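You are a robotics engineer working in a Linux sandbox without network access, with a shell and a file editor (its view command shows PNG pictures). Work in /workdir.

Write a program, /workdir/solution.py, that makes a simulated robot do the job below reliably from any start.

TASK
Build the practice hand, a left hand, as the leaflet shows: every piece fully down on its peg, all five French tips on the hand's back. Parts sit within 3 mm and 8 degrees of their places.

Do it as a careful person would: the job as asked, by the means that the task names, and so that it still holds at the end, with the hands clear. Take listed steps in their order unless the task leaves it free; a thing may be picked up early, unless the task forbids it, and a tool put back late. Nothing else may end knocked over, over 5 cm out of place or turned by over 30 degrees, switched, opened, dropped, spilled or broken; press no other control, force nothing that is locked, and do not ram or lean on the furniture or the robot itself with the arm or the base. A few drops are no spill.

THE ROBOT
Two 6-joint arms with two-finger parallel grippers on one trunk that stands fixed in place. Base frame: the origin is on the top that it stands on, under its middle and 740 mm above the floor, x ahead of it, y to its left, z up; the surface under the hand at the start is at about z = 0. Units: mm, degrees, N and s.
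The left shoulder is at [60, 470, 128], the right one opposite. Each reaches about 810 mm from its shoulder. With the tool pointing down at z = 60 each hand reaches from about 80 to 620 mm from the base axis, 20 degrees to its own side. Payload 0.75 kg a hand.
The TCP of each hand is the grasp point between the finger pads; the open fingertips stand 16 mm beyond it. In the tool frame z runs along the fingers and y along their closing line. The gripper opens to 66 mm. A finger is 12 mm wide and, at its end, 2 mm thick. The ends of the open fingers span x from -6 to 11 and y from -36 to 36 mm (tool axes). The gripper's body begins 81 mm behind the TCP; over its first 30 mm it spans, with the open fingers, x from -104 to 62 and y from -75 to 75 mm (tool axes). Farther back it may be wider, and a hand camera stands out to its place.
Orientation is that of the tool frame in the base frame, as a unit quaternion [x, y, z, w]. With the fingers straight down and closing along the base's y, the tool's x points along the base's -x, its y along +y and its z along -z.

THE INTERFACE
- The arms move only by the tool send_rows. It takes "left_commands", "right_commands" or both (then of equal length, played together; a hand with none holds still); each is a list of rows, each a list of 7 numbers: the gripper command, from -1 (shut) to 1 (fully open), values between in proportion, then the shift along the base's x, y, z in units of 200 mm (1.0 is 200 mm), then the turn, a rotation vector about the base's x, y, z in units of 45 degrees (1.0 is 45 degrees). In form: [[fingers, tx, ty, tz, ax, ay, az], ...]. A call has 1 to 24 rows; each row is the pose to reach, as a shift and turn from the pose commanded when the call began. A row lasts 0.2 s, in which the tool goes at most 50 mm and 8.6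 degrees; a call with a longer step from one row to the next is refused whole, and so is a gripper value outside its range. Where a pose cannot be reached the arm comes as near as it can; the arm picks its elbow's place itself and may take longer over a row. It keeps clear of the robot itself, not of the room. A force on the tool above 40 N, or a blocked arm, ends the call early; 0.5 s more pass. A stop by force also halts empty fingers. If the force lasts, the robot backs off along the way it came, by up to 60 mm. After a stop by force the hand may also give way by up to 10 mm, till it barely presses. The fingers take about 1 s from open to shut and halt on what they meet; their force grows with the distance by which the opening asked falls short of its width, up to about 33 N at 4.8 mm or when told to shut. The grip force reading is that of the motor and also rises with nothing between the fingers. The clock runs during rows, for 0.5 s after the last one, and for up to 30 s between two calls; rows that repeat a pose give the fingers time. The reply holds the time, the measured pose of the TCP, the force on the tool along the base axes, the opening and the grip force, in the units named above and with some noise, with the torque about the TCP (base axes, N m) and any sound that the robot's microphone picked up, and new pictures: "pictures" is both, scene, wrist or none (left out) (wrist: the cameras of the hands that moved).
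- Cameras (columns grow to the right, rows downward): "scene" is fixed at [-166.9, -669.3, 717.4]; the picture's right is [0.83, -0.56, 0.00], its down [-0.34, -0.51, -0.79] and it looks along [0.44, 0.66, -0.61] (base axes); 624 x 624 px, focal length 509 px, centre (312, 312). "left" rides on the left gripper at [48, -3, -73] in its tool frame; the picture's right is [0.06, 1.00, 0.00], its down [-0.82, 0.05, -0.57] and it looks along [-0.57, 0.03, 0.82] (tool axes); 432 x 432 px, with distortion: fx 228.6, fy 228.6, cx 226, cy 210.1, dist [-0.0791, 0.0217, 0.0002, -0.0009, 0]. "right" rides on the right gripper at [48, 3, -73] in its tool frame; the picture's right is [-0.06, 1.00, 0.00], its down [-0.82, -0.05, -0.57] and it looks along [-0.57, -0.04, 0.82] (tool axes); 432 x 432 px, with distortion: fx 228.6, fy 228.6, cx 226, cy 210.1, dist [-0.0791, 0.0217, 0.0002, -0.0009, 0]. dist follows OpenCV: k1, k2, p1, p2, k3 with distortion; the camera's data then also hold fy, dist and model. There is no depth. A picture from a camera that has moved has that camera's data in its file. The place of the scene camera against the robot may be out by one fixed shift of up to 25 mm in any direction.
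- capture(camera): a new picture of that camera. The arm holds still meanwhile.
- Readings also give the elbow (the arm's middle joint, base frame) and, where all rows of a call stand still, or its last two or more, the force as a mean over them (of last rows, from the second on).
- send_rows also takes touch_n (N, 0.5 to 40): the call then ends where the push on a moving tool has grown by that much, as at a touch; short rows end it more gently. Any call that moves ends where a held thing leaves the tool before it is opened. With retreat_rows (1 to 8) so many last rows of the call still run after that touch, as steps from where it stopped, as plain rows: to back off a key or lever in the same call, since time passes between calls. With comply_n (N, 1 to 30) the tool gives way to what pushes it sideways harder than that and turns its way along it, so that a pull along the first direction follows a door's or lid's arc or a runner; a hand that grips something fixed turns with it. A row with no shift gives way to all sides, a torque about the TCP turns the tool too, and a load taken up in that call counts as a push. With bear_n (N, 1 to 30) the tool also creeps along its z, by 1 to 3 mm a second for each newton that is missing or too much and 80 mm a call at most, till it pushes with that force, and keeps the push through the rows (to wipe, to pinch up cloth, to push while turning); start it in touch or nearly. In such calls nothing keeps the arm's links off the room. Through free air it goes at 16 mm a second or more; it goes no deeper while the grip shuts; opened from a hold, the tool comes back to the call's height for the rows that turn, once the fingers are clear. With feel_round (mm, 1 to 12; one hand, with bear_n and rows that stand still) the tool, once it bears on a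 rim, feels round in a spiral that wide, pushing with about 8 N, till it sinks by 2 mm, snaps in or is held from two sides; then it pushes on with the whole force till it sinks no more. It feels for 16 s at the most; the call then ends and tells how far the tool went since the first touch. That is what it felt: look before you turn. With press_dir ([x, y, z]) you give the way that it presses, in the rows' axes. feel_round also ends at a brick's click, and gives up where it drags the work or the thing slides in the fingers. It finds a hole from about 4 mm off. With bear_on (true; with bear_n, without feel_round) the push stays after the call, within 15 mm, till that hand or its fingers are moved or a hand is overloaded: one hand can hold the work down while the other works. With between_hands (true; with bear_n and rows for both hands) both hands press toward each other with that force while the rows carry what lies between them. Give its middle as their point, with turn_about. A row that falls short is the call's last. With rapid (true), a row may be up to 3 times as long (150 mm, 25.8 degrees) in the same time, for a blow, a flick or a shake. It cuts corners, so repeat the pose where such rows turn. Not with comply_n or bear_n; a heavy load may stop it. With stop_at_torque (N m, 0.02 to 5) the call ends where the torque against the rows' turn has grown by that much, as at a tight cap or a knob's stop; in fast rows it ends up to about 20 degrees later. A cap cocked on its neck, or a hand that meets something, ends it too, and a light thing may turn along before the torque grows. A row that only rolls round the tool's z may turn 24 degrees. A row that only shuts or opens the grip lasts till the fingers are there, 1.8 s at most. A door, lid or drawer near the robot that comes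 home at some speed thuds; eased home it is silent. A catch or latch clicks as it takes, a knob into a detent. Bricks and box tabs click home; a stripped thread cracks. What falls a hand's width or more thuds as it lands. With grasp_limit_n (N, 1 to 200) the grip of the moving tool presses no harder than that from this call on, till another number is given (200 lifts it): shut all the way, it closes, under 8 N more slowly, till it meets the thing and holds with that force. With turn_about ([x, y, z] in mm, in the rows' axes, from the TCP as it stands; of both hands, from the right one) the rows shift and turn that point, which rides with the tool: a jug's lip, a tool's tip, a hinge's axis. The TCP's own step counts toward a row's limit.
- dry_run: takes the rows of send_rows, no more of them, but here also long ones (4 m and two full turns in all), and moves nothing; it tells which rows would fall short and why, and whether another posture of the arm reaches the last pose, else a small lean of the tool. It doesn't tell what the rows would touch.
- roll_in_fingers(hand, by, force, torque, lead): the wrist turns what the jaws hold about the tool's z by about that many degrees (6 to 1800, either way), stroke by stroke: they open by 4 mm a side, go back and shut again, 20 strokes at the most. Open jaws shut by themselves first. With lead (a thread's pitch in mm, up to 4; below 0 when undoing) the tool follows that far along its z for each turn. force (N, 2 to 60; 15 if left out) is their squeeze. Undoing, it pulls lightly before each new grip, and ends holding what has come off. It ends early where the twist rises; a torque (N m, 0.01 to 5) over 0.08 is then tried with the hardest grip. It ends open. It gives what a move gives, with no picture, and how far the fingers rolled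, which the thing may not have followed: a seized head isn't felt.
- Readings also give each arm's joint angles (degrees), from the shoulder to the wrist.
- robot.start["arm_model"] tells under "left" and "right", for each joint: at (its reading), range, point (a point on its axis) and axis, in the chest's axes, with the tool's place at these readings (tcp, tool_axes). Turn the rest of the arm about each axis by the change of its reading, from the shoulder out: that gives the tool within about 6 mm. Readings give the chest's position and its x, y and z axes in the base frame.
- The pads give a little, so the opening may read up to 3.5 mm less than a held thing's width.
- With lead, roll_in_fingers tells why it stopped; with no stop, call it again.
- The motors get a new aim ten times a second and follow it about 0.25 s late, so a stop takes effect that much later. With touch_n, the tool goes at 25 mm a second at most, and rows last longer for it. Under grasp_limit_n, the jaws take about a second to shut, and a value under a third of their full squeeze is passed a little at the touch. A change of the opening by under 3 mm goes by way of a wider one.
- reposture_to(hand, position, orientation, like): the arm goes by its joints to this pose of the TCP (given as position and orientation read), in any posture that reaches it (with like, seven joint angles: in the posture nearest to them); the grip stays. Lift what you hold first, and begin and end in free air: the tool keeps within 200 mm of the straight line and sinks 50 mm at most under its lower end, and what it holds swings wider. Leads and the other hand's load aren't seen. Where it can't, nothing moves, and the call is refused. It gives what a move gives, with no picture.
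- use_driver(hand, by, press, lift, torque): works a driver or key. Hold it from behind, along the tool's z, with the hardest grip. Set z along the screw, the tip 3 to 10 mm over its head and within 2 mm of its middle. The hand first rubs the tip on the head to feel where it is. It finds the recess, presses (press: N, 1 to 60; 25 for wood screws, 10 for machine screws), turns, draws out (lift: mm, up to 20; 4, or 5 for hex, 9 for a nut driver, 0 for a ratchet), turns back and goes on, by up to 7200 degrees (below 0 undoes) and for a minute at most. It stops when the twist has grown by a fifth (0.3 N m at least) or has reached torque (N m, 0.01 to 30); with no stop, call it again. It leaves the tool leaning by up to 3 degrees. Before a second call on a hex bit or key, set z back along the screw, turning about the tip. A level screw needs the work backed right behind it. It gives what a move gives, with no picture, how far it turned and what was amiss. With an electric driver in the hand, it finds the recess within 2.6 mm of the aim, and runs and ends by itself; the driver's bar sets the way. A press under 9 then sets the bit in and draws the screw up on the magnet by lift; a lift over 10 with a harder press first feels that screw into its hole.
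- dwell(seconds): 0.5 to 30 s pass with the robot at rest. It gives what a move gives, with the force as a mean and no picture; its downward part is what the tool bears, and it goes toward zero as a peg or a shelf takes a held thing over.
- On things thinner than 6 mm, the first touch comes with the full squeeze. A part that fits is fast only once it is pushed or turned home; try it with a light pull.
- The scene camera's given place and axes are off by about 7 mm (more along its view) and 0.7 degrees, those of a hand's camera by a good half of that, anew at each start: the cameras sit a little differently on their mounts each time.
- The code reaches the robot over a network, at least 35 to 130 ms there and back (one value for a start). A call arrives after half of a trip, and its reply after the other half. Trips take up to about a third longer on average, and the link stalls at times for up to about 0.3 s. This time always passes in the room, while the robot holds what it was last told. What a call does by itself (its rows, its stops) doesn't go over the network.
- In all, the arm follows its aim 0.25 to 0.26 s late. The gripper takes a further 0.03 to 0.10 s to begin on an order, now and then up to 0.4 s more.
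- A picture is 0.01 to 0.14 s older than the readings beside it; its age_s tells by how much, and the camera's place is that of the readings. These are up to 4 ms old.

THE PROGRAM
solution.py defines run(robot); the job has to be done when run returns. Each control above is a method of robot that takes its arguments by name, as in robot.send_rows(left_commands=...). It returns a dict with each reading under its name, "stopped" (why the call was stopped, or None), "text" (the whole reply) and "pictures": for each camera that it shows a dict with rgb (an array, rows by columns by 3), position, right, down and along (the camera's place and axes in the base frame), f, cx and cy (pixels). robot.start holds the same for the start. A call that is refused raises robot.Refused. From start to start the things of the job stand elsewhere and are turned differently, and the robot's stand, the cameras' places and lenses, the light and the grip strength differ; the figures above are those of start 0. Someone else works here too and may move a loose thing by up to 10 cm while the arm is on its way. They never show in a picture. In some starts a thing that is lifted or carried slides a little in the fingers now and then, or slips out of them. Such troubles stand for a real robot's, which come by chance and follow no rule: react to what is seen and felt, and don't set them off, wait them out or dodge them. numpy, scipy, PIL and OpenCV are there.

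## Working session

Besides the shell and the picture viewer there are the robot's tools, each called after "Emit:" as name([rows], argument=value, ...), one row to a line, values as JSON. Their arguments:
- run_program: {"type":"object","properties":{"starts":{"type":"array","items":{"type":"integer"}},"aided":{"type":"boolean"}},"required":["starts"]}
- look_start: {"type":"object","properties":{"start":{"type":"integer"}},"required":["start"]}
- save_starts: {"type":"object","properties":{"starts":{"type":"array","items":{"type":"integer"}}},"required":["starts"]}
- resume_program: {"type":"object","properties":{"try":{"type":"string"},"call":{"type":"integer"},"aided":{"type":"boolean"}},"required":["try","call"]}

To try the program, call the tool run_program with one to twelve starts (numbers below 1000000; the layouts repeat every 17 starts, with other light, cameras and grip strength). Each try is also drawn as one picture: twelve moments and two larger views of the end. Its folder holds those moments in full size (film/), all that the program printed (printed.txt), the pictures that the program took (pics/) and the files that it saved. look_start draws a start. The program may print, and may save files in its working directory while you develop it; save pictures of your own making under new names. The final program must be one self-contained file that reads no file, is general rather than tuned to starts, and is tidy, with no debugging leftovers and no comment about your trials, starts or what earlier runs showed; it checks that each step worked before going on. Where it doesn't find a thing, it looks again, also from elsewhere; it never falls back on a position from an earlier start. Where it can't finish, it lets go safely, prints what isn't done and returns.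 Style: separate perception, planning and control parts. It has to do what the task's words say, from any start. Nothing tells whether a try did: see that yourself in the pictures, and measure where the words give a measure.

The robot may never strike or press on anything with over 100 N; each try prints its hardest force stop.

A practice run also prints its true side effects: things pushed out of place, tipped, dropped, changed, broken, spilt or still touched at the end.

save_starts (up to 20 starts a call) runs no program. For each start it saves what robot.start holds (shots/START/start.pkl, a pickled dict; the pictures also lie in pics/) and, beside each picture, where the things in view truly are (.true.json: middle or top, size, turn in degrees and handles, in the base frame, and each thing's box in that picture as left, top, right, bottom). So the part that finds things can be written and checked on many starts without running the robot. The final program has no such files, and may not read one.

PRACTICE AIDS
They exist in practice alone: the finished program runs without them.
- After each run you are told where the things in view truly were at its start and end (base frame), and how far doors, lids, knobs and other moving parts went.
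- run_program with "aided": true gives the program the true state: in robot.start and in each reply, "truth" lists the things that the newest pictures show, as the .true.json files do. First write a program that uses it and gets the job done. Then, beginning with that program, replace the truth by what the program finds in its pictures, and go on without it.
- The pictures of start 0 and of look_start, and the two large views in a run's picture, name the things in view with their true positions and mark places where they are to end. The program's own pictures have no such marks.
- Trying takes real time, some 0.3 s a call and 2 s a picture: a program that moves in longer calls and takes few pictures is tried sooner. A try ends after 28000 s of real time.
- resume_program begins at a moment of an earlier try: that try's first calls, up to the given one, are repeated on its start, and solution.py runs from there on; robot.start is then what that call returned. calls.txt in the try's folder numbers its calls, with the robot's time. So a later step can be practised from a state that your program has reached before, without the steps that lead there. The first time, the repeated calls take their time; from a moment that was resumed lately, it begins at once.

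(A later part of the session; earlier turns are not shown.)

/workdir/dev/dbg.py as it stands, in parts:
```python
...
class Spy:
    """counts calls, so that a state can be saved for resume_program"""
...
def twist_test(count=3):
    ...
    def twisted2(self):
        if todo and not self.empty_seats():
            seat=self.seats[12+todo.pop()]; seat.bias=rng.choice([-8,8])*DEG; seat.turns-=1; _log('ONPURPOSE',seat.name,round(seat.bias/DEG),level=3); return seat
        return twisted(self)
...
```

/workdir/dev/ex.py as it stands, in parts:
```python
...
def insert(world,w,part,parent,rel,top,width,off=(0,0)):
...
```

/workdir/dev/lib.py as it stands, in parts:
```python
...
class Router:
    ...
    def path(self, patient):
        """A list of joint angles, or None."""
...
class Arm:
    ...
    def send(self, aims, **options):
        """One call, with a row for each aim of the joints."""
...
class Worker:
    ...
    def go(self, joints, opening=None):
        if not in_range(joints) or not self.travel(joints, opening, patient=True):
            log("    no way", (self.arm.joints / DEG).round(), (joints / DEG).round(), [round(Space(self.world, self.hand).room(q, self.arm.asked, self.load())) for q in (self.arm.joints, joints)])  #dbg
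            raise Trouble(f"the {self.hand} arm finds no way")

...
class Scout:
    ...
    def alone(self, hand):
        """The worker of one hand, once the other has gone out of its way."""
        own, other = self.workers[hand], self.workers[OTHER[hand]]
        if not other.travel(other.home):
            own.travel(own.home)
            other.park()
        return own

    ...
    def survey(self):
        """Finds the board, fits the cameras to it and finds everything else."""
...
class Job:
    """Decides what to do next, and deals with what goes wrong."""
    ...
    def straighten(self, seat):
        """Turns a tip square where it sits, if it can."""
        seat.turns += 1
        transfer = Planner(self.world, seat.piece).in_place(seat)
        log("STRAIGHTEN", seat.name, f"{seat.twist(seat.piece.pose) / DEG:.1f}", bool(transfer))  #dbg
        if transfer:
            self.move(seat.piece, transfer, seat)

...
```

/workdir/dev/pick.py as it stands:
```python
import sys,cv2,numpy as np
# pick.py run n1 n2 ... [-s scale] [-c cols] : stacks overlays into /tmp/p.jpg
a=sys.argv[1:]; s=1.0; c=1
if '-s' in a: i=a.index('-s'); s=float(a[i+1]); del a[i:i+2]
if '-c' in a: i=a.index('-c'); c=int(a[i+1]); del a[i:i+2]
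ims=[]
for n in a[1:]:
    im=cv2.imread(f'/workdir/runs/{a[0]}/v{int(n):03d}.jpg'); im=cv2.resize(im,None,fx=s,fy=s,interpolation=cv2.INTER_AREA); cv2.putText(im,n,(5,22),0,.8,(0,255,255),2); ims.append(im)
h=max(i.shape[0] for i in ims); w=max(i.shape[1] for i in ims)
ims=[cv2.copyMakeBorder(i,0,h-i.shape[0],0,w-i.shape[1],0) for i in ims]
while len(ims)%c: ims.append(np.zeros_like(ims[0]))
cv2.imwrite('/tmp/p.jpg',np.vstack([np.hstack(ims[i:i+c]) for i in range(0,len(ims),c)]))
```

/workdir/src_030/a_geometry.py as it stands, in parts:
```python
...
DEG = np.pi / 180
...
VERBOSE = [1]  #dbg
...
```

Emit:
run_program(starts=[216,217,218,219,220,221,222,223,224,225], aided=true)

```text
start 216: the program ran to its end; ended at 1885 s after 1022 calls; force stops 0; side effects: none; picture: runs/031_start216/film.png
truly, at the start (base frame, mm): wrist piece middle [269.0, -142.0, 37.0], turned -113.0 degrees; gold cuff middle [36.0, -237.0, 9.0], turned -69.0 degrees; palm piece middle [342.0, -287.0, 56.0], turned -123.0 degrees; long finger joint middle [389.0, 317.0, 24.0], turned 164.0 degrees; short finger joint middle [145.0, 348.0, 16.0], turned -12.0 degrees; fingertip middle [133.0, 58.0, 22.0], turned -180.0 degrees; long finger joint middle [190.0, 100.0, 30.0], turned -161.0 degrees; short finger joint middle [187.0, -120.0, 22.0], turned 75.0 degrees; fingertip middle [429.0, 261.0, 16.0], turned 160.0 degrees; long finger joint middle [359.0, 85.0, 30.0], turned 0.0 degrees; short finger joint middle [291.0, 353.0, 16.0], turned 130.0 degrees; fingertip middle [134.0, -73.0, 22.0], turned -128.0 degrees; long finger joint middle [370.0, 387.0, 24.0], turned -165.0 degrees; short finger joint middle [69.0, 212.0, 22.0], turned -57.0 degrees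; fingertip middle [176.0, 186.0, 22.0], turned 34.0 degrees; thumb joint middle [183.0, -59.0, 26.0], turned -140.0 degrees
truly, at the end (base frame, mm): wrist piece middle [275.0, -10.0, 55.0], turned -90.0 degrees; gold cuff middle [275.0, -8.0, 30.0], turned -90.0 degrees; palm piece middle [275.0, -20.0, 118.0], turned -91.0 degrees; long finger joint middle [274.0, -46.0, 174.0], turned -92.0 degrees; short finger joint middle [275.0, 5.0, 204.0], turned 90.0 degrees; fingertip middle [274.0, -52.0, 223.0], turned -93.0 degrees; long finger joint middle [275.0, 29.0, 165.0], turned -91.0 degrees; short finger joint middle [276.0, 35.0, 193.0], turned 89.0 degrees; fingertip middle [276.0, 38.0, 213.0], turned -92.0 degrees; long finger joint middle [274.0, -21.0, 179.0], turned -89.0 degrees; short finger joint middle [274.0, -49.0, 203.0], turned -93.0 degrees; fingertip middle [274.0, 7.0, 224.0], turned -91.0 degrees; long finger joint middle [275.0, 4.0, 175.0], turned 91.0 degrees; short finger joint middle [275.0, -22.0, 208.0], turned 91.0 degrees; fingertip middle [274.0, -22.0, 228.0], turned -89.0 degrees; thumb joint middle [274.0, -73.0, 130.0], turned 89.0 degrees
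palm: the right arm was stopped: stopped in row 7 (right hand): the held thing left the tool; the commanded pose is now the measured one
The practice hand is built.
cpu 172

start 217: the program ran to its end; ended at 1694 s after 1021 calls; force stops 0; side effects: none; picture: runs/031_start217/film.png
truly, at the start (base frame, mm): wrist piece middle [305.0, -124.0, 37.0], turned 95.0 degrees; gold cuff middle [171.0, -262.0, 12.0], turned 68.0 degrees; palm piece middle [405.0, -294.0, 56.0], turned 105.0 degrees; long finger joint middle [226.0, 213.0, 30.0], turned -134.0 degrees; short finger joint middle [270.0, 365.0, 16.0], turned -151.0 degrees; fingertip middle [384.0, 148.0, 22.0], turned -114.0 degrees; long finger joint middle [457.0, 270.0, 30.0], turned 40.0 degrees; short finger joint middle [408.0, 81.0, 22.0], turned -118.0 degrees; fingertip middle [92.0, 311.0, 16.0], turned -153.0 degrees; long finger joint middle [203.0, 269.0, 30.0], turned -138.0 degrees; short finger joint middle [236.0, 4.0, 22.0], turned -78.0 degrees; fingertip middle [217.0, -123.0, 22.0], turned 155.0 degrees; long finger joint middle [199.0, 95.0, 30.0], turned -109.0 degrees; short finger joint middle [193.0, 51.0, 22.0], turned -170.0 degrees; fingertip middle [481.0, 370.0, 16.0], turned -80.0 degrees; thumb joint middle [131.0, 122.0, 11.0], turned -90.0 degrees
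truly, at the end (base frame, mm): wrist piece middle [375.0, -10.0, 55.0], turned 90.0 degrees; gold cuff middle [376.0, -10.0, 30.0], turned -91.0 degrees; palm piece middle [376.0, -20.0, 118.0], turned -89.0 degrees; long finger joint middle [376.0, -46.0, 174.0], turned -90.0 degrees; short finger joint middle [376.0, -49.0, 203.0], turned -91.0 degrees; fingertip middle [375.0, 6.0, 224.0], turned -87.0 degrees; long finger joint middle [375.0, 29.0, 165.0], turned -92.0 degrees; short finger joint middle [375.0, 34.0, 193.0], turned -94.0 degrees; fingertip middle [92.0, 311.0, 16.0], turned -153.0 degrees; long finger joint middle [375.0, -20.0, 180.0], turned 91.0 degrees; short finger joint middle [375.0, 5.0, 204.0], turned -88.0 degrees; fingertip middle [374.0, 38.0, 213.0], turned -93.0 degrees; long finger joint middle [375.0, 4.0, 175.0], turned -89.0 degrees; short finger joint middle [375.0, -21.0, 208.0], turned -88.0 degrees; fingertip middle [481.0, 370.0, 16.0], turned -80.0 degrees; thumb joint middle [376.0, -73.0, 130.0], turned -89.0 degrees
to 24 entries
middle fingertip: a move was refused: the rows must be a list of 1 to 24 entries
middle fingertip: a move was refused: the rows must be a list of 1 to 24 entries
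middle fingertip: a move was refused: the rows must be a list of 1 to 24 entries
middle fingertip: a move was refused: the rows must be a list of 1 to 24 entries
middle fingertip: a move was refused: the rows must be a list of 1 to 24 entries
middle fingertip: a move was refused: the rows must be a list of 1 to 24 entries
index fingertip: a move was refused: the rows must be a list of 1 to 24 entries
index fingertip: a move was refused: the rows must be a list of 1 to 24 entries
index fingertip: a move was refused: the rows must be a list of 1 to 24 entries
index fingertip: a move was refused: the rows must be a list of 1 to 24 entries
index fingertip: a move was refused: the rows must be a list of 1 to 24 entries
index fingertip: a move was refused: the rows must be a list of 1 to 24 entries
index fingertip: a move was refused: the rows must be a list of 1 to 24 entries
index fingertip: a move was refused: the rows must be a list of 1 to 24 entries
index fingertip: a move was refused: the rows must be a list of 1 to 24 entries
index fingertip: a move was refused: the rows must be a list of 1 to 24 entries
index fingertip: a move was refused: the rows must be a list of 1 to 24 entries
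index fingertip: a move was refused: the rows must be a list of 1 to 24 entries
index fingertip: a move was refused: the rows must be a list of 1 to 24 entries
index fingertip: a move was refused: the rows must be a list of 1 to 24 entries
index fingertip: a move was refused: the rows must be a list of 1 to 24 entries
index fingertip: a move was refused: the rows must be a list of 1 to 24 entries
index fingertip: a move was refused: the rows must be a list of 1 to 24 entries
index fingertip: a move was refused: the rows must be a list of 1 to 24 entries
index fingertip: a move was refused: the rows must be a list of 1 to 24 entries
index fingertip: a move was refused: the rows must be a list of 1 to 24 entries
index fingertip: a move was refused: the rows must be a list of 1 to 24 entries
index fingertip: a move was refused: the rows must be a list of 1 to 24 entries
index fingertip: a move was refused: the rows must be a list of 1 to 24 entries
index fingertip: a move was refused: the rows must be a list of 1 to 24 entries
Not done: the middle fingertip is not on; the index fingertip is not on
cpu 173

start 218: the program ran to its end; ended at 2616 s after 1343 calls; force stops 0; side effects: none; picture: runs/031_start218/film.png
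truly, at the start (base frame, mm): wrist piece middle [279.0, -150.0, 37.0], turned -11.0 degrees; gold cuff middle [106.0, -297.0, 12.0], turned 99.0 degrees; palm piece middle [311.0, -323.0, 56.0], turned -171.0 degrees; long finger joint middle [145.0, 40.0, 30.0], turned -3.0 degrees; fingertip middle [155.0, 336.0, 8.0], turned -180.0 degrees; long finger joint middle [274.0, 165.0, 30.0], turned 43.0 degrees; short finger joint middle [191.0, 167.0, 22.0], turned 102.0 degrees; fingertip middle [363.0, -19.0, 22.0], turned 27.0 degrees; long finger joint middle [268.0, 388.0, 24.0], turned -180.0 degrees; short finger joint middle [357.0, 279.0, 22.0], turned 43.0 degrees; fingertip middle [214.0, 320.0, 22.0], turned -19.0 degrees; long finger joint middle [200.0, 278.0, 30.0], turned -90.0 degrees; short finger joint middle [30.0, -108.0, 8.0], turned -94.0 degrees; fingertip middle [109.0, 25.0, 22.0], turned -54.0 degrees; thumb joint middle [101.0, 133.0, 26.0], turned 123.0 degrees; thumb tip middle [174.0, -281.0, 24.0], turned 127.0 degrees
truly, at the end (base frame, mm): wrist piece middle [275.0, -10.0, 55.0], turned 90.0 degrees; gold cuff middle [275.0, -10.0, 30.0], turned 93.0 degrees; palm piece middle [275.0, -20.0, 118.0], turned -89.0 degrees; long finger joint middle [276.0, -45.0, 174.0], turned 92.0 degrees; short finger joint middle [276.0, -49.0, 203.0], turned 91.0 degrees; fingertip middle [276.0, -51.0, 223.0], turned -92.0 degrees; long finger joint middle [274.0, 29.0, 165.0], turned 91.0 degrees; short finger joint middle [274.0, 5.0, 204.0], turned 92.0 degrees; fingertip middle [275.0, -22.0, 228.0], turned -89.0 degrees; long finger joint middle [275.0, -21.0, 179.0], turned -89.0 degrees; short finger joint middle [274.0, 35.0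, 193.0], turned -89.0 degrees; fingertip middle [274.0, 6.0, 224.0], turned -88.0 degrees; long finger joint middle [275.0, 4.0, 175.0], turned 92.0 degrees; short finger joint middle [275.0, -22.0, 208.0], turned 91.0 degrees; fingertip middle [274.0, 38.0, 213.0], turned -87.0 degrees; thumb joint middle [276.0, -73.0, 130.0], turned -89.0 degrees
palm: the right arm was stopped: stopped in row 9 (right hand): the held thing left the tool; the commanded pose is now the measured one
The practice hand is built.
cpu 292

start 219: the program ran to its end; ended at 1740 s after 1027 calls; force stops 0; side effects: none; picture: runs/031_start219/film.png
truly, at the start (base frame, mm): wrist piece middle [158.0, -7.0, 37.0], turned 176.0 degrees; gold cuff middle [208.0, -130.0, 12.0], turned -100.0 degrees; palm piece middle [320.0, -165.0, 56.0], turned -90.0 degrees; long finger joint middle [313.0, 180.0, 30.0], turned -89.0 degrees; short finger joint middle [350.0, 337.0, 22.0], turned -45.0 degrees; fingertip middle [334.0, 454.0, 16.0], turned 82.0 degrees; long finger joint middle [354.0, 281.0, 30.0], turned -117.0 degrees; short finger joint middle [138.0, 111.0, 22.0], turned 56.0 degrees; fingertip middle [110.0, 227.0, 22.0], turned -80.0 degrees; long finger joint middle [91.0, 343.0, 30.0], turned 83.0 degrees; short finger joint middle [288.0, 422.0, 16.0], turned -156.0 degrees; fingertip middle [98.0, -122.0, 22.0], turned -119.0 degrees; long finger joint middle [189.0, 250.0, 30.0], turned 63.0 degrees; short finger joint middle [212.0, -60.0, 22.0], turned 142.0 degrees; fingertip middle [387.0, 416.0, 16.0], turned 15.0 degrees; thumb joint middle [85.0, -264.0, 26.0], turned 84.0 degrees
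truly, at the end (base frame, mm): wrist piece middle [275.0, 40.0, 55.0], turned 90.0 degrees; gold cuff middle [275.0, 40.0, 30.0], turned -93.0 degrees; palm piece middle [275.0, 30.0, 118.0], turned -89.0 degrees; long finger joint middle [274.0, 54.0, 175.0], turned -89.0 degrees; short finger joint middle [275.0, 28.0, 208.0], turned -90.0 degrees; fingertip middle [274.0, 88.0, 213.0], turned -89.0 degrees; long finger joint middle [275.0, 29.0, 179.0], turned -90.0 degrees; short finger joint middle [274.0, 55.0, 204.0], turned 91.0 degrees; fingertip middle [274.0, 56.0, 224.0], turned -89.0 degrees; long finger joint middle [275.0, 4.0, 174.0], turned -91.0 degrees; short finger joint middle [275.0, 1.0, 203.0], turned -93.0 degrees; fingertip middle [275.0, -1.0, 223.0], turned -93.0 degrees; long finger joint middle [274.0, 79.0, 165.0], turned 91.0 degrees; short finger joint middle [274.0, 85.0, 193.0], turned 90.0 degrees; fingertip middle [275.0, 27.0, 228.0], turned -89.0 degrees; thumb joint middle [276.0, -23.0, 130.0], turned 91.0 degrees
The practice hand is built.
cpu 189

start 220: the program ran to its end; ended at 1588 s after 948 calls; force stops 0; side effects: none; picture: runs/031_start220/film.png
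truly, at the start (base frame, mm): wrist piece middle [291.0, -137.0, 37.0], turned -11.0 degrees; gold cuff middle [153.0, -246.0, 11.0], turned -138.0 degrees; palm piece middle [420.0, -215.0, 56.0], turned -90.0 degrees; long finger joint middle [174.0, 192.0, 30.0], turned -79.0 degrees; short finger joint middle [202.0, 20.0, 22.0], turned 142.0 degrees; fingertip middle [351.0, 397.0, 16.0], turned -149.0 degrees; long finger joint middle [310.0, 214.0, 30.0], turned -89.0 degrees; short finger joint middle [370.0, 156.0, 22.0], turned -135.0 degrees; fingertip middle [280.0, 284.0, 22.0], turned -123.0 degrees; long finger joint middle [389.0, 267.0, 30.0], turned -132.0 degrees; short finger joint middle [348.0, 301.0, 22.0], turned -59.0 degrees; fingertip middle [259.0, 55.0, 22.0], turned -178.0 degrees; long finger joint middle [413.0, 178.0, 30.0], turned 88.0 degrees; short finger joint middle [310.0, -217.0, 22.0], turned -12.0 degrees; fingertip middle [378.0, -211.0, 22.0], turned -175.0 degrees; thumb joint middle [163.0, -130.0, 26.0], turned 175.0 degrees
truly, at the end (base frame, mm): wrist piece middle [375.0, -10.0, 55.0], turned 91.0 degrees; gold cuff middle [375.0, -9.0, 30.0], turned 91.0 degrees; palm piece middle [375.0, -20.0, 118.0], turned -88.0 degrees; long finger joint middle [376.0, -46.0, 174.0], turned -89.0 degrees; short finger joint middle [374.0, 6.0, 204.0], turned -88.0 degrees; fingertip middle [374.0, 7.0, 224.0], turned -89.0 degrees; long finger joint middle [375.0, 4.0, 175.0], turned 92.0 degrees; short finger joint middle [374.0, 35.0, 193.0], turned 89.0 degrees; fingertip middle [376.0, -51.0, 223.0], turned -89.0 degrees; long finger joint middle [375.0, -21.0, 179.0], turned -88.0 degrees; short finger joint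 middle [375.0, -22.0, 208.0], turned 91.0 degrees; fingertip middle [375.0, -22.0, 228.0], turned -89.0 degrees; long finger joint middle [374.0, 29.0, 165.0], turned 92.0 degrees; short finger joint middle [376.0, -49.0, 203.0], turned 91.0 degrees; fingertip middle [374.0, 38.0, 213.0], turned -92.0 degrees; thumb joint middle [377.0, -73.0, 130.0], turned -90.0 degrees
The practice hand is built.
cpu 148

start 221: the program ran to its end; ended at 1948 s after 1050 calls; force stops 0; side effects: none; picture: runs/031_start221/film.png
truly, at the start (base frame, mm): wrist piece middle [278.0, -154.0, 37.0], turned 104.0 degrees; gold cuff middle [110.0, -168.0, 12.0], turned 102.0 degrees; palm piece middle [438.0, -290.0, 14.0], turned -91.0 degrees; long finger joint middle [133.0, 217.0, 30.0], turned -114.0 degrees; short finger joint middle [103.0, 144.0, 22.0], turned -138.0 degrees; fingertip middle [129.0, 0.0, 22.0], turned -22.0 degrees; long finger joint middle [277.0, 123.0, 30.0], turned 0.0 degrees; short finger joint middle [77.0, 274.0, 22.0], turned -171.0 degrees; fingertip middle [136.0, -73.0, 22.0], turned -47.0 degrees; long finger joint middle [204.0, 371.0, 24.0], turned -155.0 degrees; short finger joint middle [64.0, 118.0, 22.0], turned 24.0 degrees; fingertip middle [251.0, 392.0, 16.0], turned 44.0 degrees; long finger joint middle [298.0, 344.0, 9.0], turned -1.0 degrees; short finger joint middle [36.0, 170.0, 16.0], turned -162.0 degrees; fingertip middle [188.0, -46.0, 22.0], turned 23.0 degrees; thumb joint middle [176.0, 21.0, 26.0], turned -127.0 degrees
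truly, at the end (base frame, mm): wrist piece middle [275.0, -10.0, 55.0], turned 91.0 degrees; gold cuff middle [276.0, -9.0, 30.0], turned 90.0 degrees; palm piece middle [275.0, -20.0, 118.0], turned -89.0 degrees; long finger joint middle [275.0, 4.0, 175.0], turned 91.0 degrees; short finger joint middle [275.0, 5.0, 204.0], turned -89.0 degrees; fingertip middle [276.0, -52.0, 223.0], turned -91.0 degrees; long finger joint middle [274.0, 29.0, 165.0], turned -89.0 degrees; short finger joint middle [276.0, -49.0, 203.0], turned -91.0 degrees; fingertip middle [274.0, 6.0, 224.0], turned -89.0 degrees; long finger joint middle [275.0, -21.0, 179.0], turned -89.0 degrees; short finger joint middle [274.0, 34.0, 193.0], turned 93.0 degrees; fingertip middle [273.0, 38.0, 213.0], turned -87.0 degrees; long finger joint middle [276.0, -46.0, 174.0], turned 89.0 degrees; short finger joint middle [275.0, -22.0, 208.0], turned 90.0 degrees; fingertip middle [275.0, -22.0, 228.0], turned -91.0 degrees; thumb joint middle [276.0, -73.0, 130.0], turned 91.0 degrees
The practice hand is built.
cpu 195

start 222: the program ran to its end; ended at 2035 s after 1125 calls; force stops 0; side effects: none; picture: runs/031_start222/film.png
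truly, at the start (base frame, mm): wrist piece middle [300.0, -127.0, 37.0], turned -87.0 degrees; gold cuff middle [217.0, -206.0, 12.0], turned -101.0 degrees; palm piece middle [325.0, -252.0, 56.0], turned -90.0 degrees; long finger joint middle [415.0, 187.0, 30.0], turned 5.0 degrees; short finger joint middle [315.0, 171.0, 22.0], turned 175.0 degrees; fingertip middle [167.0, 125.0, 22.0], turned 135.0 degrees; long finger joint middle [120.0, 171.0, 30.0], turned 70.0 degrees; short finger joint middle [446.0, 315.0, 16.0], turned -177.0 degrees; fingertip middle [376.0, 127.0, 22.0], turned -96.0 degrees; long finger joint middle [178.0, -54.0, 30.0], turned 151.0 degrees; short finger joint middle [197.0, -96.0, 22.0], turned -128.0 degrees; fingertip middle [187.0, 78.0, 22.0], turned 114.0 degrees; short finger joint middle [451.0, 352.0, 8.0], turned -91.0 degrees; fingertip middle [334.0, 309.0, 22.0], turned -97.0 degrees; thumb joint middle [139.0, -121.0, 26.0], turned -43.0 degrees; thumb tip middle [238.0, -280.0, 24.0], turned 36.0 degrees
truly, at the end (base frame, mm): wrist piece middle [325.0, 40.0, 55.0], turned -89.0 degrees; gold cuff middle [326.0, 42.0, 30.0], turned -90.0 degrees; palm piece middle [325.0, 30.0, 118.0], turned -90.0 degrees; long finger joint middle [325.0, 79.0, 165.0], turned -90.0 degrees; short finger joint middle [325.0, 1.0, 203.0], turned -92.0 degrees; fingertip middle [324.0, 88.0, 213.0], turned -91.0 degrees; long finger joint middle [325.0, 54.0, 175.0], turned 90.0 degrees; short finger joint middle [325.0, 85.0, 193.0], turned 90.0 degrees; fingertip middle [324.0, 56.0, 224.0], turned -90.0 degrees; long finger joint middle [325.0, 29.0, 179.0], turned 92.0 degrees; short finger joint middle [324.0, 55.0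, 204.0], turned -90.0 degrees; fingertip middle [325.0, -2.0, 223.0], turned -92.0 degrees; long finger joint middle [325.0, 5.0, 174.0], turned 88.0 degrees; short finger joint middle [325.0, 28.0, 208.0], turned -87.0 degrees; fingertip middle [325.0, 27.0, 228.0], turned -86.0 degrees; thumb joint middle [325.0, -23.0, 130.0], turned -90.0 degrees
little finger's short joint: the short joint is no longer there
The practice hand is built.
cpu 225

start 223: the program ran to its end; ended at 1801 s after 1073 calls; force stops 0; side effects: none; picture: runs/031_start223/film.png
truly, at the start (base frame, mm): wrist piece middle [335.0, -95.0, 37.0], turned -90.0 degrees; gold cuff middle [283.0, -229.0, 12.0], turned -112.0 degrees; palm piece middle [408.0, -188.0, 56.0], turned -38.0 degrees; long finger joint middle [270.0, 407.0, 24.0], turned 43.0 degrees; short finger joint middle [251.0, 43.0, 22.0], turned -63.0 degrees; fingertip middle [463.0, 235.0, 22.0], turned 82.0 degrees; long finger joint middle [444.0, 182.0, 30.0], turned -159.0 degrees; short finger joint middle [406.0, 352.0, 22.0], turned 158.0 degrees; fingertip middle [177.0, 358.0, 22.0], turned -83.0 degrees; long finger joint middle [199.0, 166.0, 30.0], turned 163.0 degrees; short finger joint middle [454.0, 397.0, 16.0], turned 83.0 degrees; fingertip middle [422.0, 139.0, 22.0], turned -166.0 degrees; long finger joint middle [367.0, 305.0, 30.0], turned 161.0 degrees; short finger joint middle [170.0, 229.0, 22.0], turned 64.0 degrees; fingertip middle [405.0, -73.0, 22.0], turned -180.0 degrees; thumb joint middle [174.0, -111.0, 26.0], turned -175.0 degrees
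truly, at the end (base frame, mm): wrist piece middle [375.0, 40.0, 55.0], turned -89.0 degrees; gold cuff middle [375.0, 40.0, 30.0], turned 90.0 degrees; palm piece middle [375.0, 30.0, 118.0], turned -88.0 degrees; long finger joint middle [376.0, 4.0, 174.0], turned 93.0 degrees; short finger joint middle [377.0, 1.0, 203.0], turned 93.0 degrees; fingertip middle [373.0, 88.0, 213.0], turned -88.0 degrees; long finger joint middle [374.0, 79.0, 165.0], turned 92.0 degrees; short finger joint middle [374.0, 55.0, 204.0], turned 89.0 degrees; fingertip middle [376.0, 28.0, 228.0], turned -87.0 degrees; long finger joint middle [375.0, 53.0, 175.0], turned 92.0 degrees; short finger joint middle [376.0, 29.0, 208.0], turned -87.0 degrees; fingertip middle [374.0, 56.0, 224.0], turned -91.0 degrees; long finger joint middle [376.0, 29.0, 179.0], turned -87.0 degrees; short finger joint middle [374.0, 84.0, 193.0], turned 92.0 degrees; fingertip middle [376.0, -2.0, 223.0], turned -87.0 degrees; thumb joint middle [378.0, -23.0, 130.0], turned -88.0 degrees
The practice hand is built.
cpu 209

start 224: the program ran to its end; ended at 2242 s after 1184 calls; force stops 0; side effects: none; picture: runs/031_start224/film.png
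truly, at the start (base frame, mm): wrist piece middle [235.0, -145.0, 37.0], turned -90.0 degrees; gold cuff middle [155.0, -314.0, 12.0], turned -177.0 degrees; palm piece middle [295.0, -246.0, 56.0], turned 57.0 degrees; long finger joint middle [115.0, 189.0, 30.0], turned -40.0 degrees; short finger joint middle [174.0, 74.0, 22.0], turned 142.0 degrees; fingertip middle [242.0, 412.0, 16.0], turned 17.0 degrees; long finger joint middle [364.0, 84.0, 30.0], turned 14.0 degrees; short finger joint middle [87.0, -72.0, 22.0], turned -75.0 degrees; fingertip middle [34.0, 182.0, 8.0], turned -94.0 degrees; long finger joint middle [194.0, 208.0, 30.0], turned -107.0 degrees; short finger joint middle [31.0, 255.0, 8.0], turned 99.0 degrees; fingertip middle [247.0, 336.0, 8.0], turned -176.0 degrees; long finger joint middle [278.0, 231.0, 30.0], turned -90.0 degrees; short finger joint middle [171.0, -225.0, 22.0], turned -137.0 degrees; fingertip middle [95.0, 14.0, 22.0], turned 36.0 degrees; thumb joint middle [197.0, 134.0, 26.0], turned -49.0 degrees
truly, at the end (base frame, mm): wrist piece middle [275.0, -10.0, 55.0], turned -90.0 degrees; gold cuff middle [275.0, -9.0, 30.0], turned -90.0 degrees; palm piece middle [275.0, -20.0, 118.0], turned -90.0 degrees; long finger joint middle [275.0, -46.0, 174.0], turned 90.0 degrees; short finger joint middle [275.0, 5.0, 204.0], turned -90.0 degrees; fingertip middle [275.0, 7.0, 224.0], turned -90.0 degrees; long finger joint middle [275.0, 29.0, 165.0], turned -90.0 degrees; short finger joint middle [275.0, 34.0, 193.0], turned -90.0 degrees; fingertip middle [275.0, -52.0, 223.0], turned -90.0 degrees; long finger joint middle [275.0, 4.0, 175.0], turned 90.0 degrees; short finger joint middle [275.0,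 -49.0, 203.0], turned -90.0 degrees; fingertip middle [274.0, -22.0, 228.0], turned -88.0 degrees; long finger joint middle [275.0, -21.0, 179.0], turned 92.0 degrees; short finger joint middle [275.0, -22.0, 208.0], turned -88.0 degrees; fingertip middle [275.0, 38.0, 213.0], turned -90.0 degrees; thumb joint middle [275.0, -73.0, 130.0], turned 89.0 degrees
index finger's short joint: the short joint is no longer there
thumb tip: the thumb tip is not seen in the jaws
index fingertip: the fingertip sits badly in the jaws
The practice hand is built.
cpu 253

start 225: the program ran to its end; ended at 2391 s after 1391 calls; force stops 0; side effects: none; picture: runs/031_start225/film.png
truly, at the start (base frame, mm): wrist piece middle [262.0, -62.0, 37.0], turned 35.0 degrees; gold cuff middle [163.0, -215.0, 12.0], turned -173.0 degrees; palm piece middle [326.0, -195.0, 56.0], turned 98.0 degrees; long finger joint middle [209.0, 355.0, 24.0], turned -85.0 degrees; short finger joint middle [208.0, 285.0, 22.0], turned -110.0 degrees; fingertip middle [382.0, 104.0, 22.0], turned 49.0 degrees; long finger joint middle [465.0, -119.0, 30.0], turned 41.0 degrees; short finger joint middle [403.0, 270.0, 22.0], turned 172.0 degrees; fingertip middle [279.0, 304.0, 22.0], turned 151.0 degrees; long finger joint middle [189.0, -81.0, 30.0], turned 30.0 degrees; short finger joint middle [204.0, 63.0, 22.0], turned 161.0 degrees; fingertip middle [276.0, -144.0, 22.0], turned 27.0 degrees; long finger joint middle [365.0, 277.0, 30.0], turned 0.0 degrees; short finger joint middle [400.0, 381.0, 16.0], turned 160.0 degrees; fingertip middle [452.0, 215.0, 22.0], turned -68.0 degrees; thumb joint middle [280.0, 57.0, 26.0], turned 74.0 degrees
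truly, at the end (base frame, mm): wrist piece middle [375.0, -10.0, 55.0], turned 91.0 degrees; gold cuff middle [376.0, -9.0, 30.0], turned 90.0 degrees; palm piece middle [375.0, -20.0, 118.0], turned -88.0 degrees; long finger joint middle [376.0, -46.0, 174.0], turned 92.0 degrees; short finger joint middle [375.0, -22.0, 208.0], turned 91.0 degrees; fingertip middle [375.0, -23.0, 228.0], turned -89.0 degrees; long finger joint middle [374.0, 29.0, 165.0], turned -88.0 degrees; short finger joint middle [374.0, 34.0, 193.0], turned 95.0 degrees; fingertip middle [376.0, -52.0, 223.0], turned -90.0 degrees; long finger joint middle [375.0, 3.0, 175.0], turned 95.0 degrees; short finger joint middle [375.0, 5.0, 204.0], turned -87.0 degrees; fingertip middle [374.0, 6.0, 224.0], turned -89.0 degrees; long finger joint middle [376.0, -21.0, 179.0], turned 91.0 degrees; short finger joint middle [377.0, -50.0, 203.0], turned 92.0 degrees; fingertip middle [373.0, 38.0, 213.0], turned -88.0 degrees; thumb joint middle [377.0, -73.0, 130.0], turned -88.0 degrees
ring finger's long joint: the long joint does not go on
index finger's short joint: the short joint is no longer there
index finger's short joint: the short joint sits badly in the jaws
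The practice hand is built.
cpu 240
```

```bash
cd /workdir; n=$(grep -n "refused" runs/031_start217/full.txt | head -1 | cut -d: -f1); sed -n "$((n-28)),$((n+12))p" runs/031_start217/full.txt | cut -c1-230
```

```text
[194] INCH left 0 18.3 1.574 147.648 36.741 78.215 -155.603 1.0 1.0 1.0 1.0 -1.0 -1.0 5.367 0.0 0.686 0.0 -3.667 0.0 0.0 0.0 0.0 0.0 -0.0 -0.0 0.0 0.0 0.0 0.0 0.0 0.0
[194]       -0.19 2.56 35.8
[194] INCH left 0 18.3 1.574 147.648 36.741 78.215 -155.603 1.0 1.0 1.0 1.0 -1.0 -1.0 5.367 0.0 0.686 0.0 -3.667 0.0 0.0 0.0 0.0 0.0 -0.0 -0.0 0.0 0.0 0.0 0.0 0.0 0.0
[194]       -0.19 2.55 35.8
[194] INCH left 0 18.3 1.574 147.648 36.741 78.215 -155.603 1.0 1.0 1.0 1.0 -1.0 -1.0 5.366 0.0 0.686 0.0 -3.667 0.0 0.0 0.0 0.0 0.0 -0.0 -0.0 0.008 -0.013 0.019 0.007 -0.007 -0.0
[194]       -0.26 2.59 35.8
[194] INCH left 0 18.308 1.561 147.667 36.748 78.208 -155.603 1.0 1.0 1.0 1.0 -1.0 -1.0 5.363 0.0 0.681 0.0 -3.674 0.0 0.0 0.0 0.0 0.0 -0.0 -0.0 0.0 0.0 0.0 0.0 0.0 0.0
[194]       -0.26 2.58 35.8
[194] INCH left 0 18.308 1.561 147.667 36.748 78.208 -155.603 1.0 1.0 1.0 1.0 -1.0 -1.0 5.363 0.0 0.681 0.0 -3.674 0.0 0.0 0.0 0.0 0.0 -0.0 -0.0 0.0 0.0 0.0 0.0 0.0 0.0
[194]       -0.26 2.58 35.8
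[194] INCH left 0 18.308 1.561 147.667 36.748 78.208 -155.603 1.0 1.0 1.0 1.0 -1.0 -1.0 5.363 0.0 0.681 0.0 -3.674 0.0 0.0 0.0 0.0 0.0 -0.0 -0.0 0.0 0.0 0.0 0.0 0.0 0.0
[194]       -0.26 2.58 35.8
[194] INCH left 0 18.308 1.561 147.667 36.748 78.208 -155.603 1.0 1.0 1.0 1.0 -1.0 -1.0 5.362 0.0 0.681 0.0 -3.674 0.0 0.0 0.0 0.0 0.0 -0.0 -0.0 0.0 0.0 0.0 0.0 0.0 0.0
[194]       -0.26 2.58 35.8
[194] INCH left 0 18.308 1.561 147.667 36.748 78.208 -155.603 1.0 1.0 1.0 1.0 -1.0 -1.0 5.362 0.0 0.682 0.0 -3.674 0.0 0.0 0.0 0.0 0.0 -0.0 -0.0 0.0 0.0 0.0 0.0 0.0 0.0
[194]       -0.27 2.58 35.8
[194] INCH left 0 18.308 1.561 147.667 36.748 78.208 -155.603 1.0 1.0 1.0 1.0 -1.0 -1.0 5.361 0.0 0.682 0.0 -3.674 0.0 0.0 0.0 0.0 0.0 -0.0 -0.0 0.035 0.016 -0.009 -0.015 0.015 -0.079
[194]       -0.34 2.62 35.7
[194] INCH left 0 18.343 1.577 147.658 36.733 78.223 -155.683 1.0 1.0 1.0 1.0 -1.0 -1.0 5.355 0.0 0.677 0.0 -3.68 0.0 0.0 0.0 0.0 0.0 -0.0 -0.0 0.0 -0.023 -0.004 -0.003 0.022 0.017
[194]       -0.41 2.62 35.8
[194] INCH left 0 18.343 1.553 147.655 36.73 78.245 -155.666 1.0 1.0 1.0 1.0 -1.0 -1.0 5.355 0.0 0.683 0.0 -3.7 0.0 0.0 0.0 0.0 0.0 -0.0 -0.0 0.562 0.007 0.11 -0.126 0.309 -0.494
[194]       -2.87 3.74 34.2
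[194] INCH left 0 18.905 1.561 147.765 36.604 78.554 -156.16 1.0 1.0 1.0 1.0 -1.0 -1.0 5.263 0.0 0.56 0.0 -4.011 0.0 0.0 0.0 0.0 0.0 -0.0 -0.0 -0.112 0.005 0.085 0.101 0.06 -0.327
[194]       -3.25 3.80 34.1
[194] INCH left 0 18.794 1.566 147.849 36.705 78.614 -156.487 1.0 1.0 1.0 1.0 -1.0 -1.0 5.243 0.0 0.554 0.0 -4.068 0.0 0.0 0.0 0.0 0.0 -0.0 -0.0 0.008 -0.037 0.015 0.004 0.015 0.016
[194]     grasp -3.4 3.8 34.1 -6.0 8.4 6.3
[194]     TROUBLE the jaws did not get round the fingertip [125. 326.  50.]
[194] STATE 19 1675 973
[194]     TROUBLE2 a move was refused: the rows must be a list of 1 to 24 entries
[194] STATE 20 1675 974
[194]     TROUBLE2 a move was refused: the rows must be a list of 1 to 24 entries
[194] STATE 21 1675 975
[194]     TROUBLE2 a move was refused: the rows must be a list of 1 to 24 entries
[194] STATE 22 1675 976
[194]     TROUBLE2 a move was refused: the rows must be a list of 1 to 24 entries
[194] STATE 23 1675 977
[194]     TROUBLE2 a move was refused: the rows must be a list of 1 to 24 entries
[194] STATE 24 1675 978
[194]     TROUBLE2 a move was refused: the rows must be a list of 1 to 24 entries
[194] STATE 25 1675 979
[194]     TROUBLE2 a move was refused: the rows must be a list of 1 to 24 entries
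```

```bash
cd /workdir; for r in runs/031_start2{16,18,19,20,21}; do echo $r; grep -E "TWIST|TRUE (fing|short)|ONPURPOSE|STRAIGHTEN" $r/full.txt | sed -E 's/^\[[0-9]+\] //; s/TWIST( -?[0-9]+){8}/EST/; s/ finger joint//; s/STRAIGHTEN/S/; s/ONPURPOSE/P/;s/ fingertip//' | tr '\n' '|' | sed 's/|EST/\nEST/g'; echo; done
```

```text
runs/031_start216
EST -0 1 3 4 0 -1 0 3 1|TRUE short 1 1 2 2|TRUE -1 0 2 -1|P index -8|S index 8.6 True
EST -0 1 2 1 -0 -1 0 2 -5|TRUE short 0 0 2 -5|TRUE -1 0 2 -8|P middle 8|S middle -5.8 True
EST -1 1 3 -1 0 -2 0 7 -6|TRUE short 0 0 6 -5|TRUE -1 0 7 -8|S middle 7.3 True
EST -1 1 2 -2 -0 -2 -1 2 -7|TRUE short 0 0 2 -5|TRUE -2 -1 2 -9|S index -6.8 True
EST -2 1 2 -1 -1 -2 -0 1 -0|TRUE short -1 0 1 -3|TRUE -2 -1 1 -3|
runs/031_start218
EST 1 2 0 1 0 -0 1 1 1|TRUE short 0 1 0 0|TRUE 0 1 0 -1|P little 8|S little -8.4 True
EST -0 2 0 1 0 6 1 0 1|TRUE short 5 1 0 1|TRUE 9 1 0 1|P index 8|S index -7.1 True
EST 2 2 1 2 0 7 1 1 5|TRUE short 6 1 1 4|TRUE 9 1 1 6|S little 7.0 True
EST 1 3 1 3 0 1 1 1 5|TRUE short 1 2 1 4|TRUE 3 2 1 6|S index 5.4 True
EST 1 4 2 3 1 2 2 2 1|TRUE short 1 2 1 1|TRUE 3 2 1 -2|
runs/031_start219
EST 1 2 1 1 -0 1 1 1 1|TRUE short 3 0 0 -1|TRUE 1 0 0 -1|P little 8|S little -6.8 True
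EST 0 2 1 2 1 5 1 2 1|TRUE short 5 1 0 0|TRUE 6 1 0 0|P index -8|S index 8.7 True
EST 2 1 1 0 -0 5 0 2 -5|TRUE short 4 0 0 -6|TRUE 6 0 0 -8|S little 5.4 True
EST 1 2 1 -0 0 0 0 1 -5|TRUE short -1 1 0 -5|TRUE 1 1 0 -8|S index -5.4 True
EST 1 3 1 1 1 1 2 2 -1|TRUE short 0 1 0 -3|TRUE 1 1 1 -3|
runs/031_start220
EST -1 3 1 2 1 -1 4 -1 0|TRUE short 2 3 1 2|TRUE 1 5 1 0|P little -8|S little 7.1 True
EST -2 3 1 1 1 -5 4 -0 -0|TRUE short -1 3 1 2|TRUE -3 5 1 0|P thumb tip -8|S thumb tip 9.3 True
EST -2 1 0 2 -2 -3 1 -0 2|TRUE short -1 2 1 1|TRUE -2 1 1 1|
runs/031_start221
EST -0 2 2 -1 -1 0 0 3 -1|TRUE short 1 -1 0 -3|TRUE 1 -1 1 -3|P middle -8|S middle 11.1 True
EST -1 0 1 0 -0 -0 -2 -2 -1|TRUE short 1 -1 -2 -3|TRUE 1 -1 -3 -3|P thumb tip 8|S thumb tip -8.5 True
EST 1 3 3 0 6 2 2 1 0|TRUE short 3 1 0 -1|TRUE 3 1 -1 -1|S thumb tip 5.8 True
EST 1 3 2 0 1 1 1 1 -0|TRUE short 3 1 0 -1|TRUE 3 1 -1 -1|
```

```bash
cd /workdir; n=$(grep -n "refused" runs/031_start217/full.txt | head -1 | cut -d: -f1); sed -n "$((n-75)),$((n-28))p" runs/031_start217/full.txt | sed -E 's/ (-?1.0 ){6}/ | /' | cut -c1-200; python dev/pick.py 031_start217 193 194 -s 0.7 -c 2
```

```text
[188]     felt  0.0 0.5 -0.6 -0.1 -1.4 0.9 False
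[189]       seen 0.56 0.61
[189]     seen  0.0 0.1 -0.1 0.1 -2.3 -0.4 0.91
[190]       seen 0.81 0.47
[190]     seen  -0.0 -0.1 0.4 -0.4 0.0 -0.3 0.92
[190]     left  -0.0 -0.1 0.4 -0.4 0.0 -0.3 0.70 1.4
[191]       seen 0.87 0.53
[191]     seen  0.0 -0.2 0.6 -0.4 0.1 -0.3 0.93
[191] STATE 18 1600 930
[191]     as known 0.67
[191]     fingertip None 220 1178 0.65
[191]     short joint 0 144 941 0.55
[191]     short joint None 140 894 0.49
[192] MOVE middle fingertip fingertip [ 95. 312.  12.] True left 3.4 seat
[193]       seen 0.70 peg 0.58
[193]       -0.00 1.78 25.5
[193] INCH left 0 18.086 1.419 147.369 36.71 78.496 -155.58 | 5.39 0.0 0.889 0.0 -3.836 0.0 0.0 0.0 0.0 0.0 -0.0 -0.0 0.089 -0.031 0.004 -0.069 -0.031 0.106
[193]       -0.02 1.96 25.3
[193] INCH left 0 18.175 1.388 147.373 36.64 78.465 -155.474 | 5.413 0.0 0.859 0.0 -3.824 0.0 0.0 0.0 0.0 0.0 -0.0 -0.0 0.107 0.048 0.026 0.031 -0.161 -0.098
[193]       0.24 1.80 24.9
[193] INCH left 0 18.282 1.435 147.399 36.672 78.304 -155.572 | 5.316 0.0 0.847 0.0 -3.708 0.0 0.0 0.0 0.0 0.0 -0.0 -0.0 -0.019 -0.043 0.047 0.029 -0.029 0.079
[193]       0.18 1.83 24.8
[193] INCH left 0 18.263 1.393 147.446 36.701 78.274 -155.492 | 5.311 0.0 0.841 0.0 -3.712 0.0 0.0 0.0 0.0 0.0 -0.0 -0.0 -0.059 0.124 0.017 0.022 0.047 -0.083
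[193]       0.09 2.00 24.6
[193] INCH left 0 18.204 1.517 147.463 36.722 78.322 -155.576 | 5.319 0.0 0.804 0.0 -3.699 0.0 0.0 0.0 0.0 0.0 -0.0 -0.0 0.008 -0.013 0.019 0.007 -0.007 -0.0
[193]       0.02 2.03 24.5
[193] INCH left 0 18.212 1.503 147.482 36.729 78.315 -155.576 | 5.312 0.0 0.798 0.0 -3.702 0.0 0.0 0.0 0.0 0.0 -0.0 -0.0 0.111 0.04 -0.007 -0.013 -0.044 0.099
[193]       0.01 2.02 24.2
[193] INCH left 0 18.324 1.543 147.476 36.717 78.271 -155.477 | 5.254 0.0 0.785 0.0 -3.661 0.0 0.0 0.0 0.0 0.0 -0.0 -0.0 0.008 -0.013 0.019 0.007 -0.007 -0.0
[193]       -0.06 2.05 24.2
[193] INCH left 0 18.332 1.53 147.495 36.724 78.264 -155.477 | 5.247 0.0 0.779 0.0 -3.665 0.0 0.0 0.0 0.0 0.0 -0.0 -0.0 -0.016 0.006 0.029 -0.008 -0.023 -0.028
[193]       -0.03 2.18 24.1
[193] INCH left 0 18.315 1.536 147.524 36.715 78.241 -155.505 | 5.272 0.0 0.754 0.0 -3.649 0.0 0.0 0.0 0.0 0.0 -0.0 -0.0 0.008 -0.013 0.019 0.007 -0.007 -0.0
[193]       -0.10 2.21 24.0
[193] INCH left 0 18.323 1.522 147.543 36.722 78.234 -155.505 | 5.264 0.0 0.748 0.0 -3.652 0.0 0.0 0.0 0.0 0.0 -0.0 -0.0 0.008 -0.013 0.019 0.007 -0.007 -0.0
[193]       -0.17 2.24 23.9
[193] INCH left 0 18.332 1.509 147.562 36.729 78.227 -155.505 | 5.257 0.0 0.742 0.0 -3.656 0.0 0.0 0.0 0.0 0.0 -0.0 -0.0 0.008 -0.013 0.019 0.007 -0.007 -0.0
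[193]       -0.24 2.27 23.9
[193] INCH left 0 18.34 1.496 147.581 36.736 78.219 -155.506 | 5.249 0.0 0.737 0.0 -3.66 0.0 0.0 0.0 0.0 0.0 -0.0 -0.0 0.054 -0.01 -0.026 -0.038 0.001 -0.065
[193]       -0.23 2.27 23.9
[193] INCH left 0 18.394 1.486 147.555 36.699 78.221 -155.57 | 5.249 0.0 0.739 0.0 -3.66 0.0 0.0 0.0 0.0 0.0 -0.0 -0.0 -0.025 -0.002 0.077 -0.01 -0.053 -0.056
[193]       -0.24 2.56 23.6
[193] INCH left 0 18.369 1.484 147.632 36.689 78.168 -155.627 | 5.292 0.0 0.681 0.0 -3.63 0.0 0.0 0.0 0.0 0.0 -0.0 -0.0 -0.051 0.132 -0.031 0.023 0.077 -0.056
[194]       seen 0.73 peg 0.62
[194]       -0.19 2.56 35.9
[194] INCH left 0 18.3 1.574 147.648 36.741 78.215 -155.603 | 5.367 0.0 0.685 0.0 -3.667 0.0 0.0 0.0 0.0 0.0 -0.0 -0.0 0.0 0.0 0.0 0.0 0.0 0.0
[194]       -0.19 2.56 35.9
[194] INCH left 0 18.3 1.574 147.648 36.741 78.215 -155.603 | 5.367 0.0 0.686 0.0 -3.667 0.0 0.0 0.0 0.0 0.0 -0.0 -0.0 0.0 0.0 0.0 0.0 0.0 0.0
```

View /workdir/runs/031_start217/film/11_1694s.png

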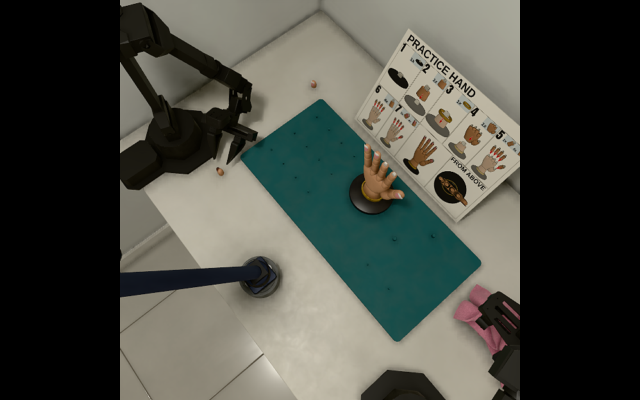

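```bash
cd /workdir; sed -n 60,146p src/a_geometry.py; cat > solution.py <<'EOF'
import sys; sys.path.insert(0,'/workdir/dev')
from dbg import *
def run(robot):
    lib.VERBOSE[0]=0
    spy=Spy(robot); job=Job(spy); job.scout.survey(); w=job.scout.alone('left'); arm=w.arm
    q=np.array([18.086,1.419,147.369,36.71,78.496,-155.58])*DEG
    w.go(q,38); out=open('exp.txt','w')
    def show(tag,r): print(tag,(arm.joints/DEG).round(1),(arm.aim/DEG).round(1),r['stopped'],'\n',r['text'],file=out,flush=True)
    show('arrived',arm.reply); print(list(arm.reply.keys()),file=out)
    d=np.array([5.39,0,.889,0,-3.836,0])*DEG
    for n in range(3):
        show('inch',arm.send([arm.aim+d*k/3 for k in (1,2,3)],touch_n=17))
    show('plain',arm.send([arm.aim+d*k/3 for k in (1,2,3)]))
    show('hold',arm.send([arm.aim]))
    for v in ((0,0,.1),(0,0,-.1),(.1,0,0),(-.1,0,0),(0,.1,0),(0,-.1,0)):
        r=robot.dry_run(left_commands=[[0,*[x*k/4 for x in v],0,0,0] for k in (1,2,3,4)]); print('dry',v,{k:x for k,x in r.items() if k!='pictures'},file=out,flush=True)
    r=robot.send_rows(left_commands=[[0,.1,-.1,.1,0,0,0]]*3); print('away',r['text'],file=out,flush=True)
EOF
```

```text
    """The pose of a small shift and rotation vector."""
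    return make_pose(cv2.Rodrigues(np.array(twist[3:], float))[0], twist[:3])


def twist_of(pose):
    return np.r_[pose[:3, 3], Rotation.from_matrix(pose[:3, :3]).as_rotvec()]


def adjoint(pose):
    """Takes a twist in the pose's own axes to the outer frame."""
    rotation, (x, y, z) = pose[:3, :3], pose[:3, 3]
    matrix = np.zeros((6, 6))
    matrix[:3, :3] = matrix[3:, 3:] = rotation
    matrix[:3, 3:] = np.array([[0, -z, y], [z, 0, -x], [-y, x, 0]]) @ rotation
    return matrix


def gap_between(a, b):
    """Distance and angle between two poses."""
    twist = twist_of(inverse(a) @ b)
    return np.linalg.norm(twist[:3]), np.linalg.norm(twist[3:])


def blend(a, b, share):
    twist = twist_of(inverse(a) @ b)
    return a @ nudge(twist * share)


def unit(vector):
    return np.asarray(vector, float) / max(np.linalg.norm(vector), 1e-9)


def wrap(angle, period=2 * np.pi):
    return (angle + period / 2) % period - period / 2


def yaw_of(pose):
    return np.arctan2(pose[1, 0], pose[0, 0])


def lean_of(pose):
    return np.arccos(np.clip(pose[2, 2], -1, 1))


SHOULDER = {hand: np.array([60.0, -470.0 * SIDE[hand], 128.0]) for hand in HANDS}
UPPER_ARM, FOREARM, HAND_LENGTH = (59.55, 0.0, 300.0), 300.0, 199.7
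JOINT_AXES = (2, 1, 1, 2, 1, 2)


def joint_frames(hand, joints):
    """The frame behind each joint, and that of the tool."""
    links = (SHOULDER[hand], (0, 0, 0), UPPER_ARM, (0, 0, FOREARM), (0, 0, 0), (0, 0, 0))
    pose, frames = np.eye(4), []
    for link, axis, angle in zip(links, JOINT_AXES, joints):
        pose = pose @ shift(*link) @ turn(axis, angle * (SIDE[hand] if axis == 2 else 1))
        frames.append(pose)
    return frames + [pose @ shift(z=HAND_LENGTH)]


def tool_pose(hand, joints):
    return joint_frames(hand, joints)[-1]


def joint_twists(hand, frames):
    """Column by column, the twist (base frame) that each joint gives."""
    columns = []
    for frame, axis in zip(frames, JOINT_AXES):
        direction = frame[:3, axis] * (SIDE[hand] if axis == 2 else 1)
        x, y, z = frame[:3, 3]
        a, b, c = direction
        columns.append((y * c - z * b, z * a - x * c, x * b - y * a, a, b, c))
    return np.array(columns).T


def joints_for(hand, poses):
    """Joint angles (elbow up, wrist bent down) that give one or many tool poses; nan out of reach."""
    x, y, z = np.moveaxis(poses[..., :3, 3] - poses[..., :3, 2] * HAND_LENGTH - SHOULDER[hand], -1, 0)
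    upper, crook = np.hypot(UPPER_ARM[0], UPPER_ARM[2]), np.arctan2(UPPER_ARM[0], UPPER_ARM[2])
    cosine = (x * x + y * y + z * z - upper ** 2 - FOREARM ** 2) / (2 * upper * FOREARM)
    bend, swing = np.arccos(np.where(abs(cosine) > 1, np.nan, cosine)), np.arctan2(y, x)
    raised = np.arctan2(np.hypot(x, y), z) - np.arctan2(FOREARM * np.sin(bend), upper + FOREARM * np.cos(bend))
    cs, ss, cp, sp = np.cos(swing), np.sin(swing), np.cos(raised + bend), np.sin(raised + bend)
    rest = np.einsum("ij...,...jk->ik...", [[cs * cp, ss * cp, -sp], [-ss, cs, 0 * cs], [cs * sp, ss * sp, cp]],
                     poses[..., :3, :3])
    side = SIDE[hand]
    return np.stack([side * swing, raised - crook, bend + crook, side * np.arctan2(rest[1, 2], rest[0, 2]),
                     np.arccos(np.clip(rest[2, 2], -1, 1)), side * np.arctan2(rest[2, 1], -rest[2, 0])], -1)
```

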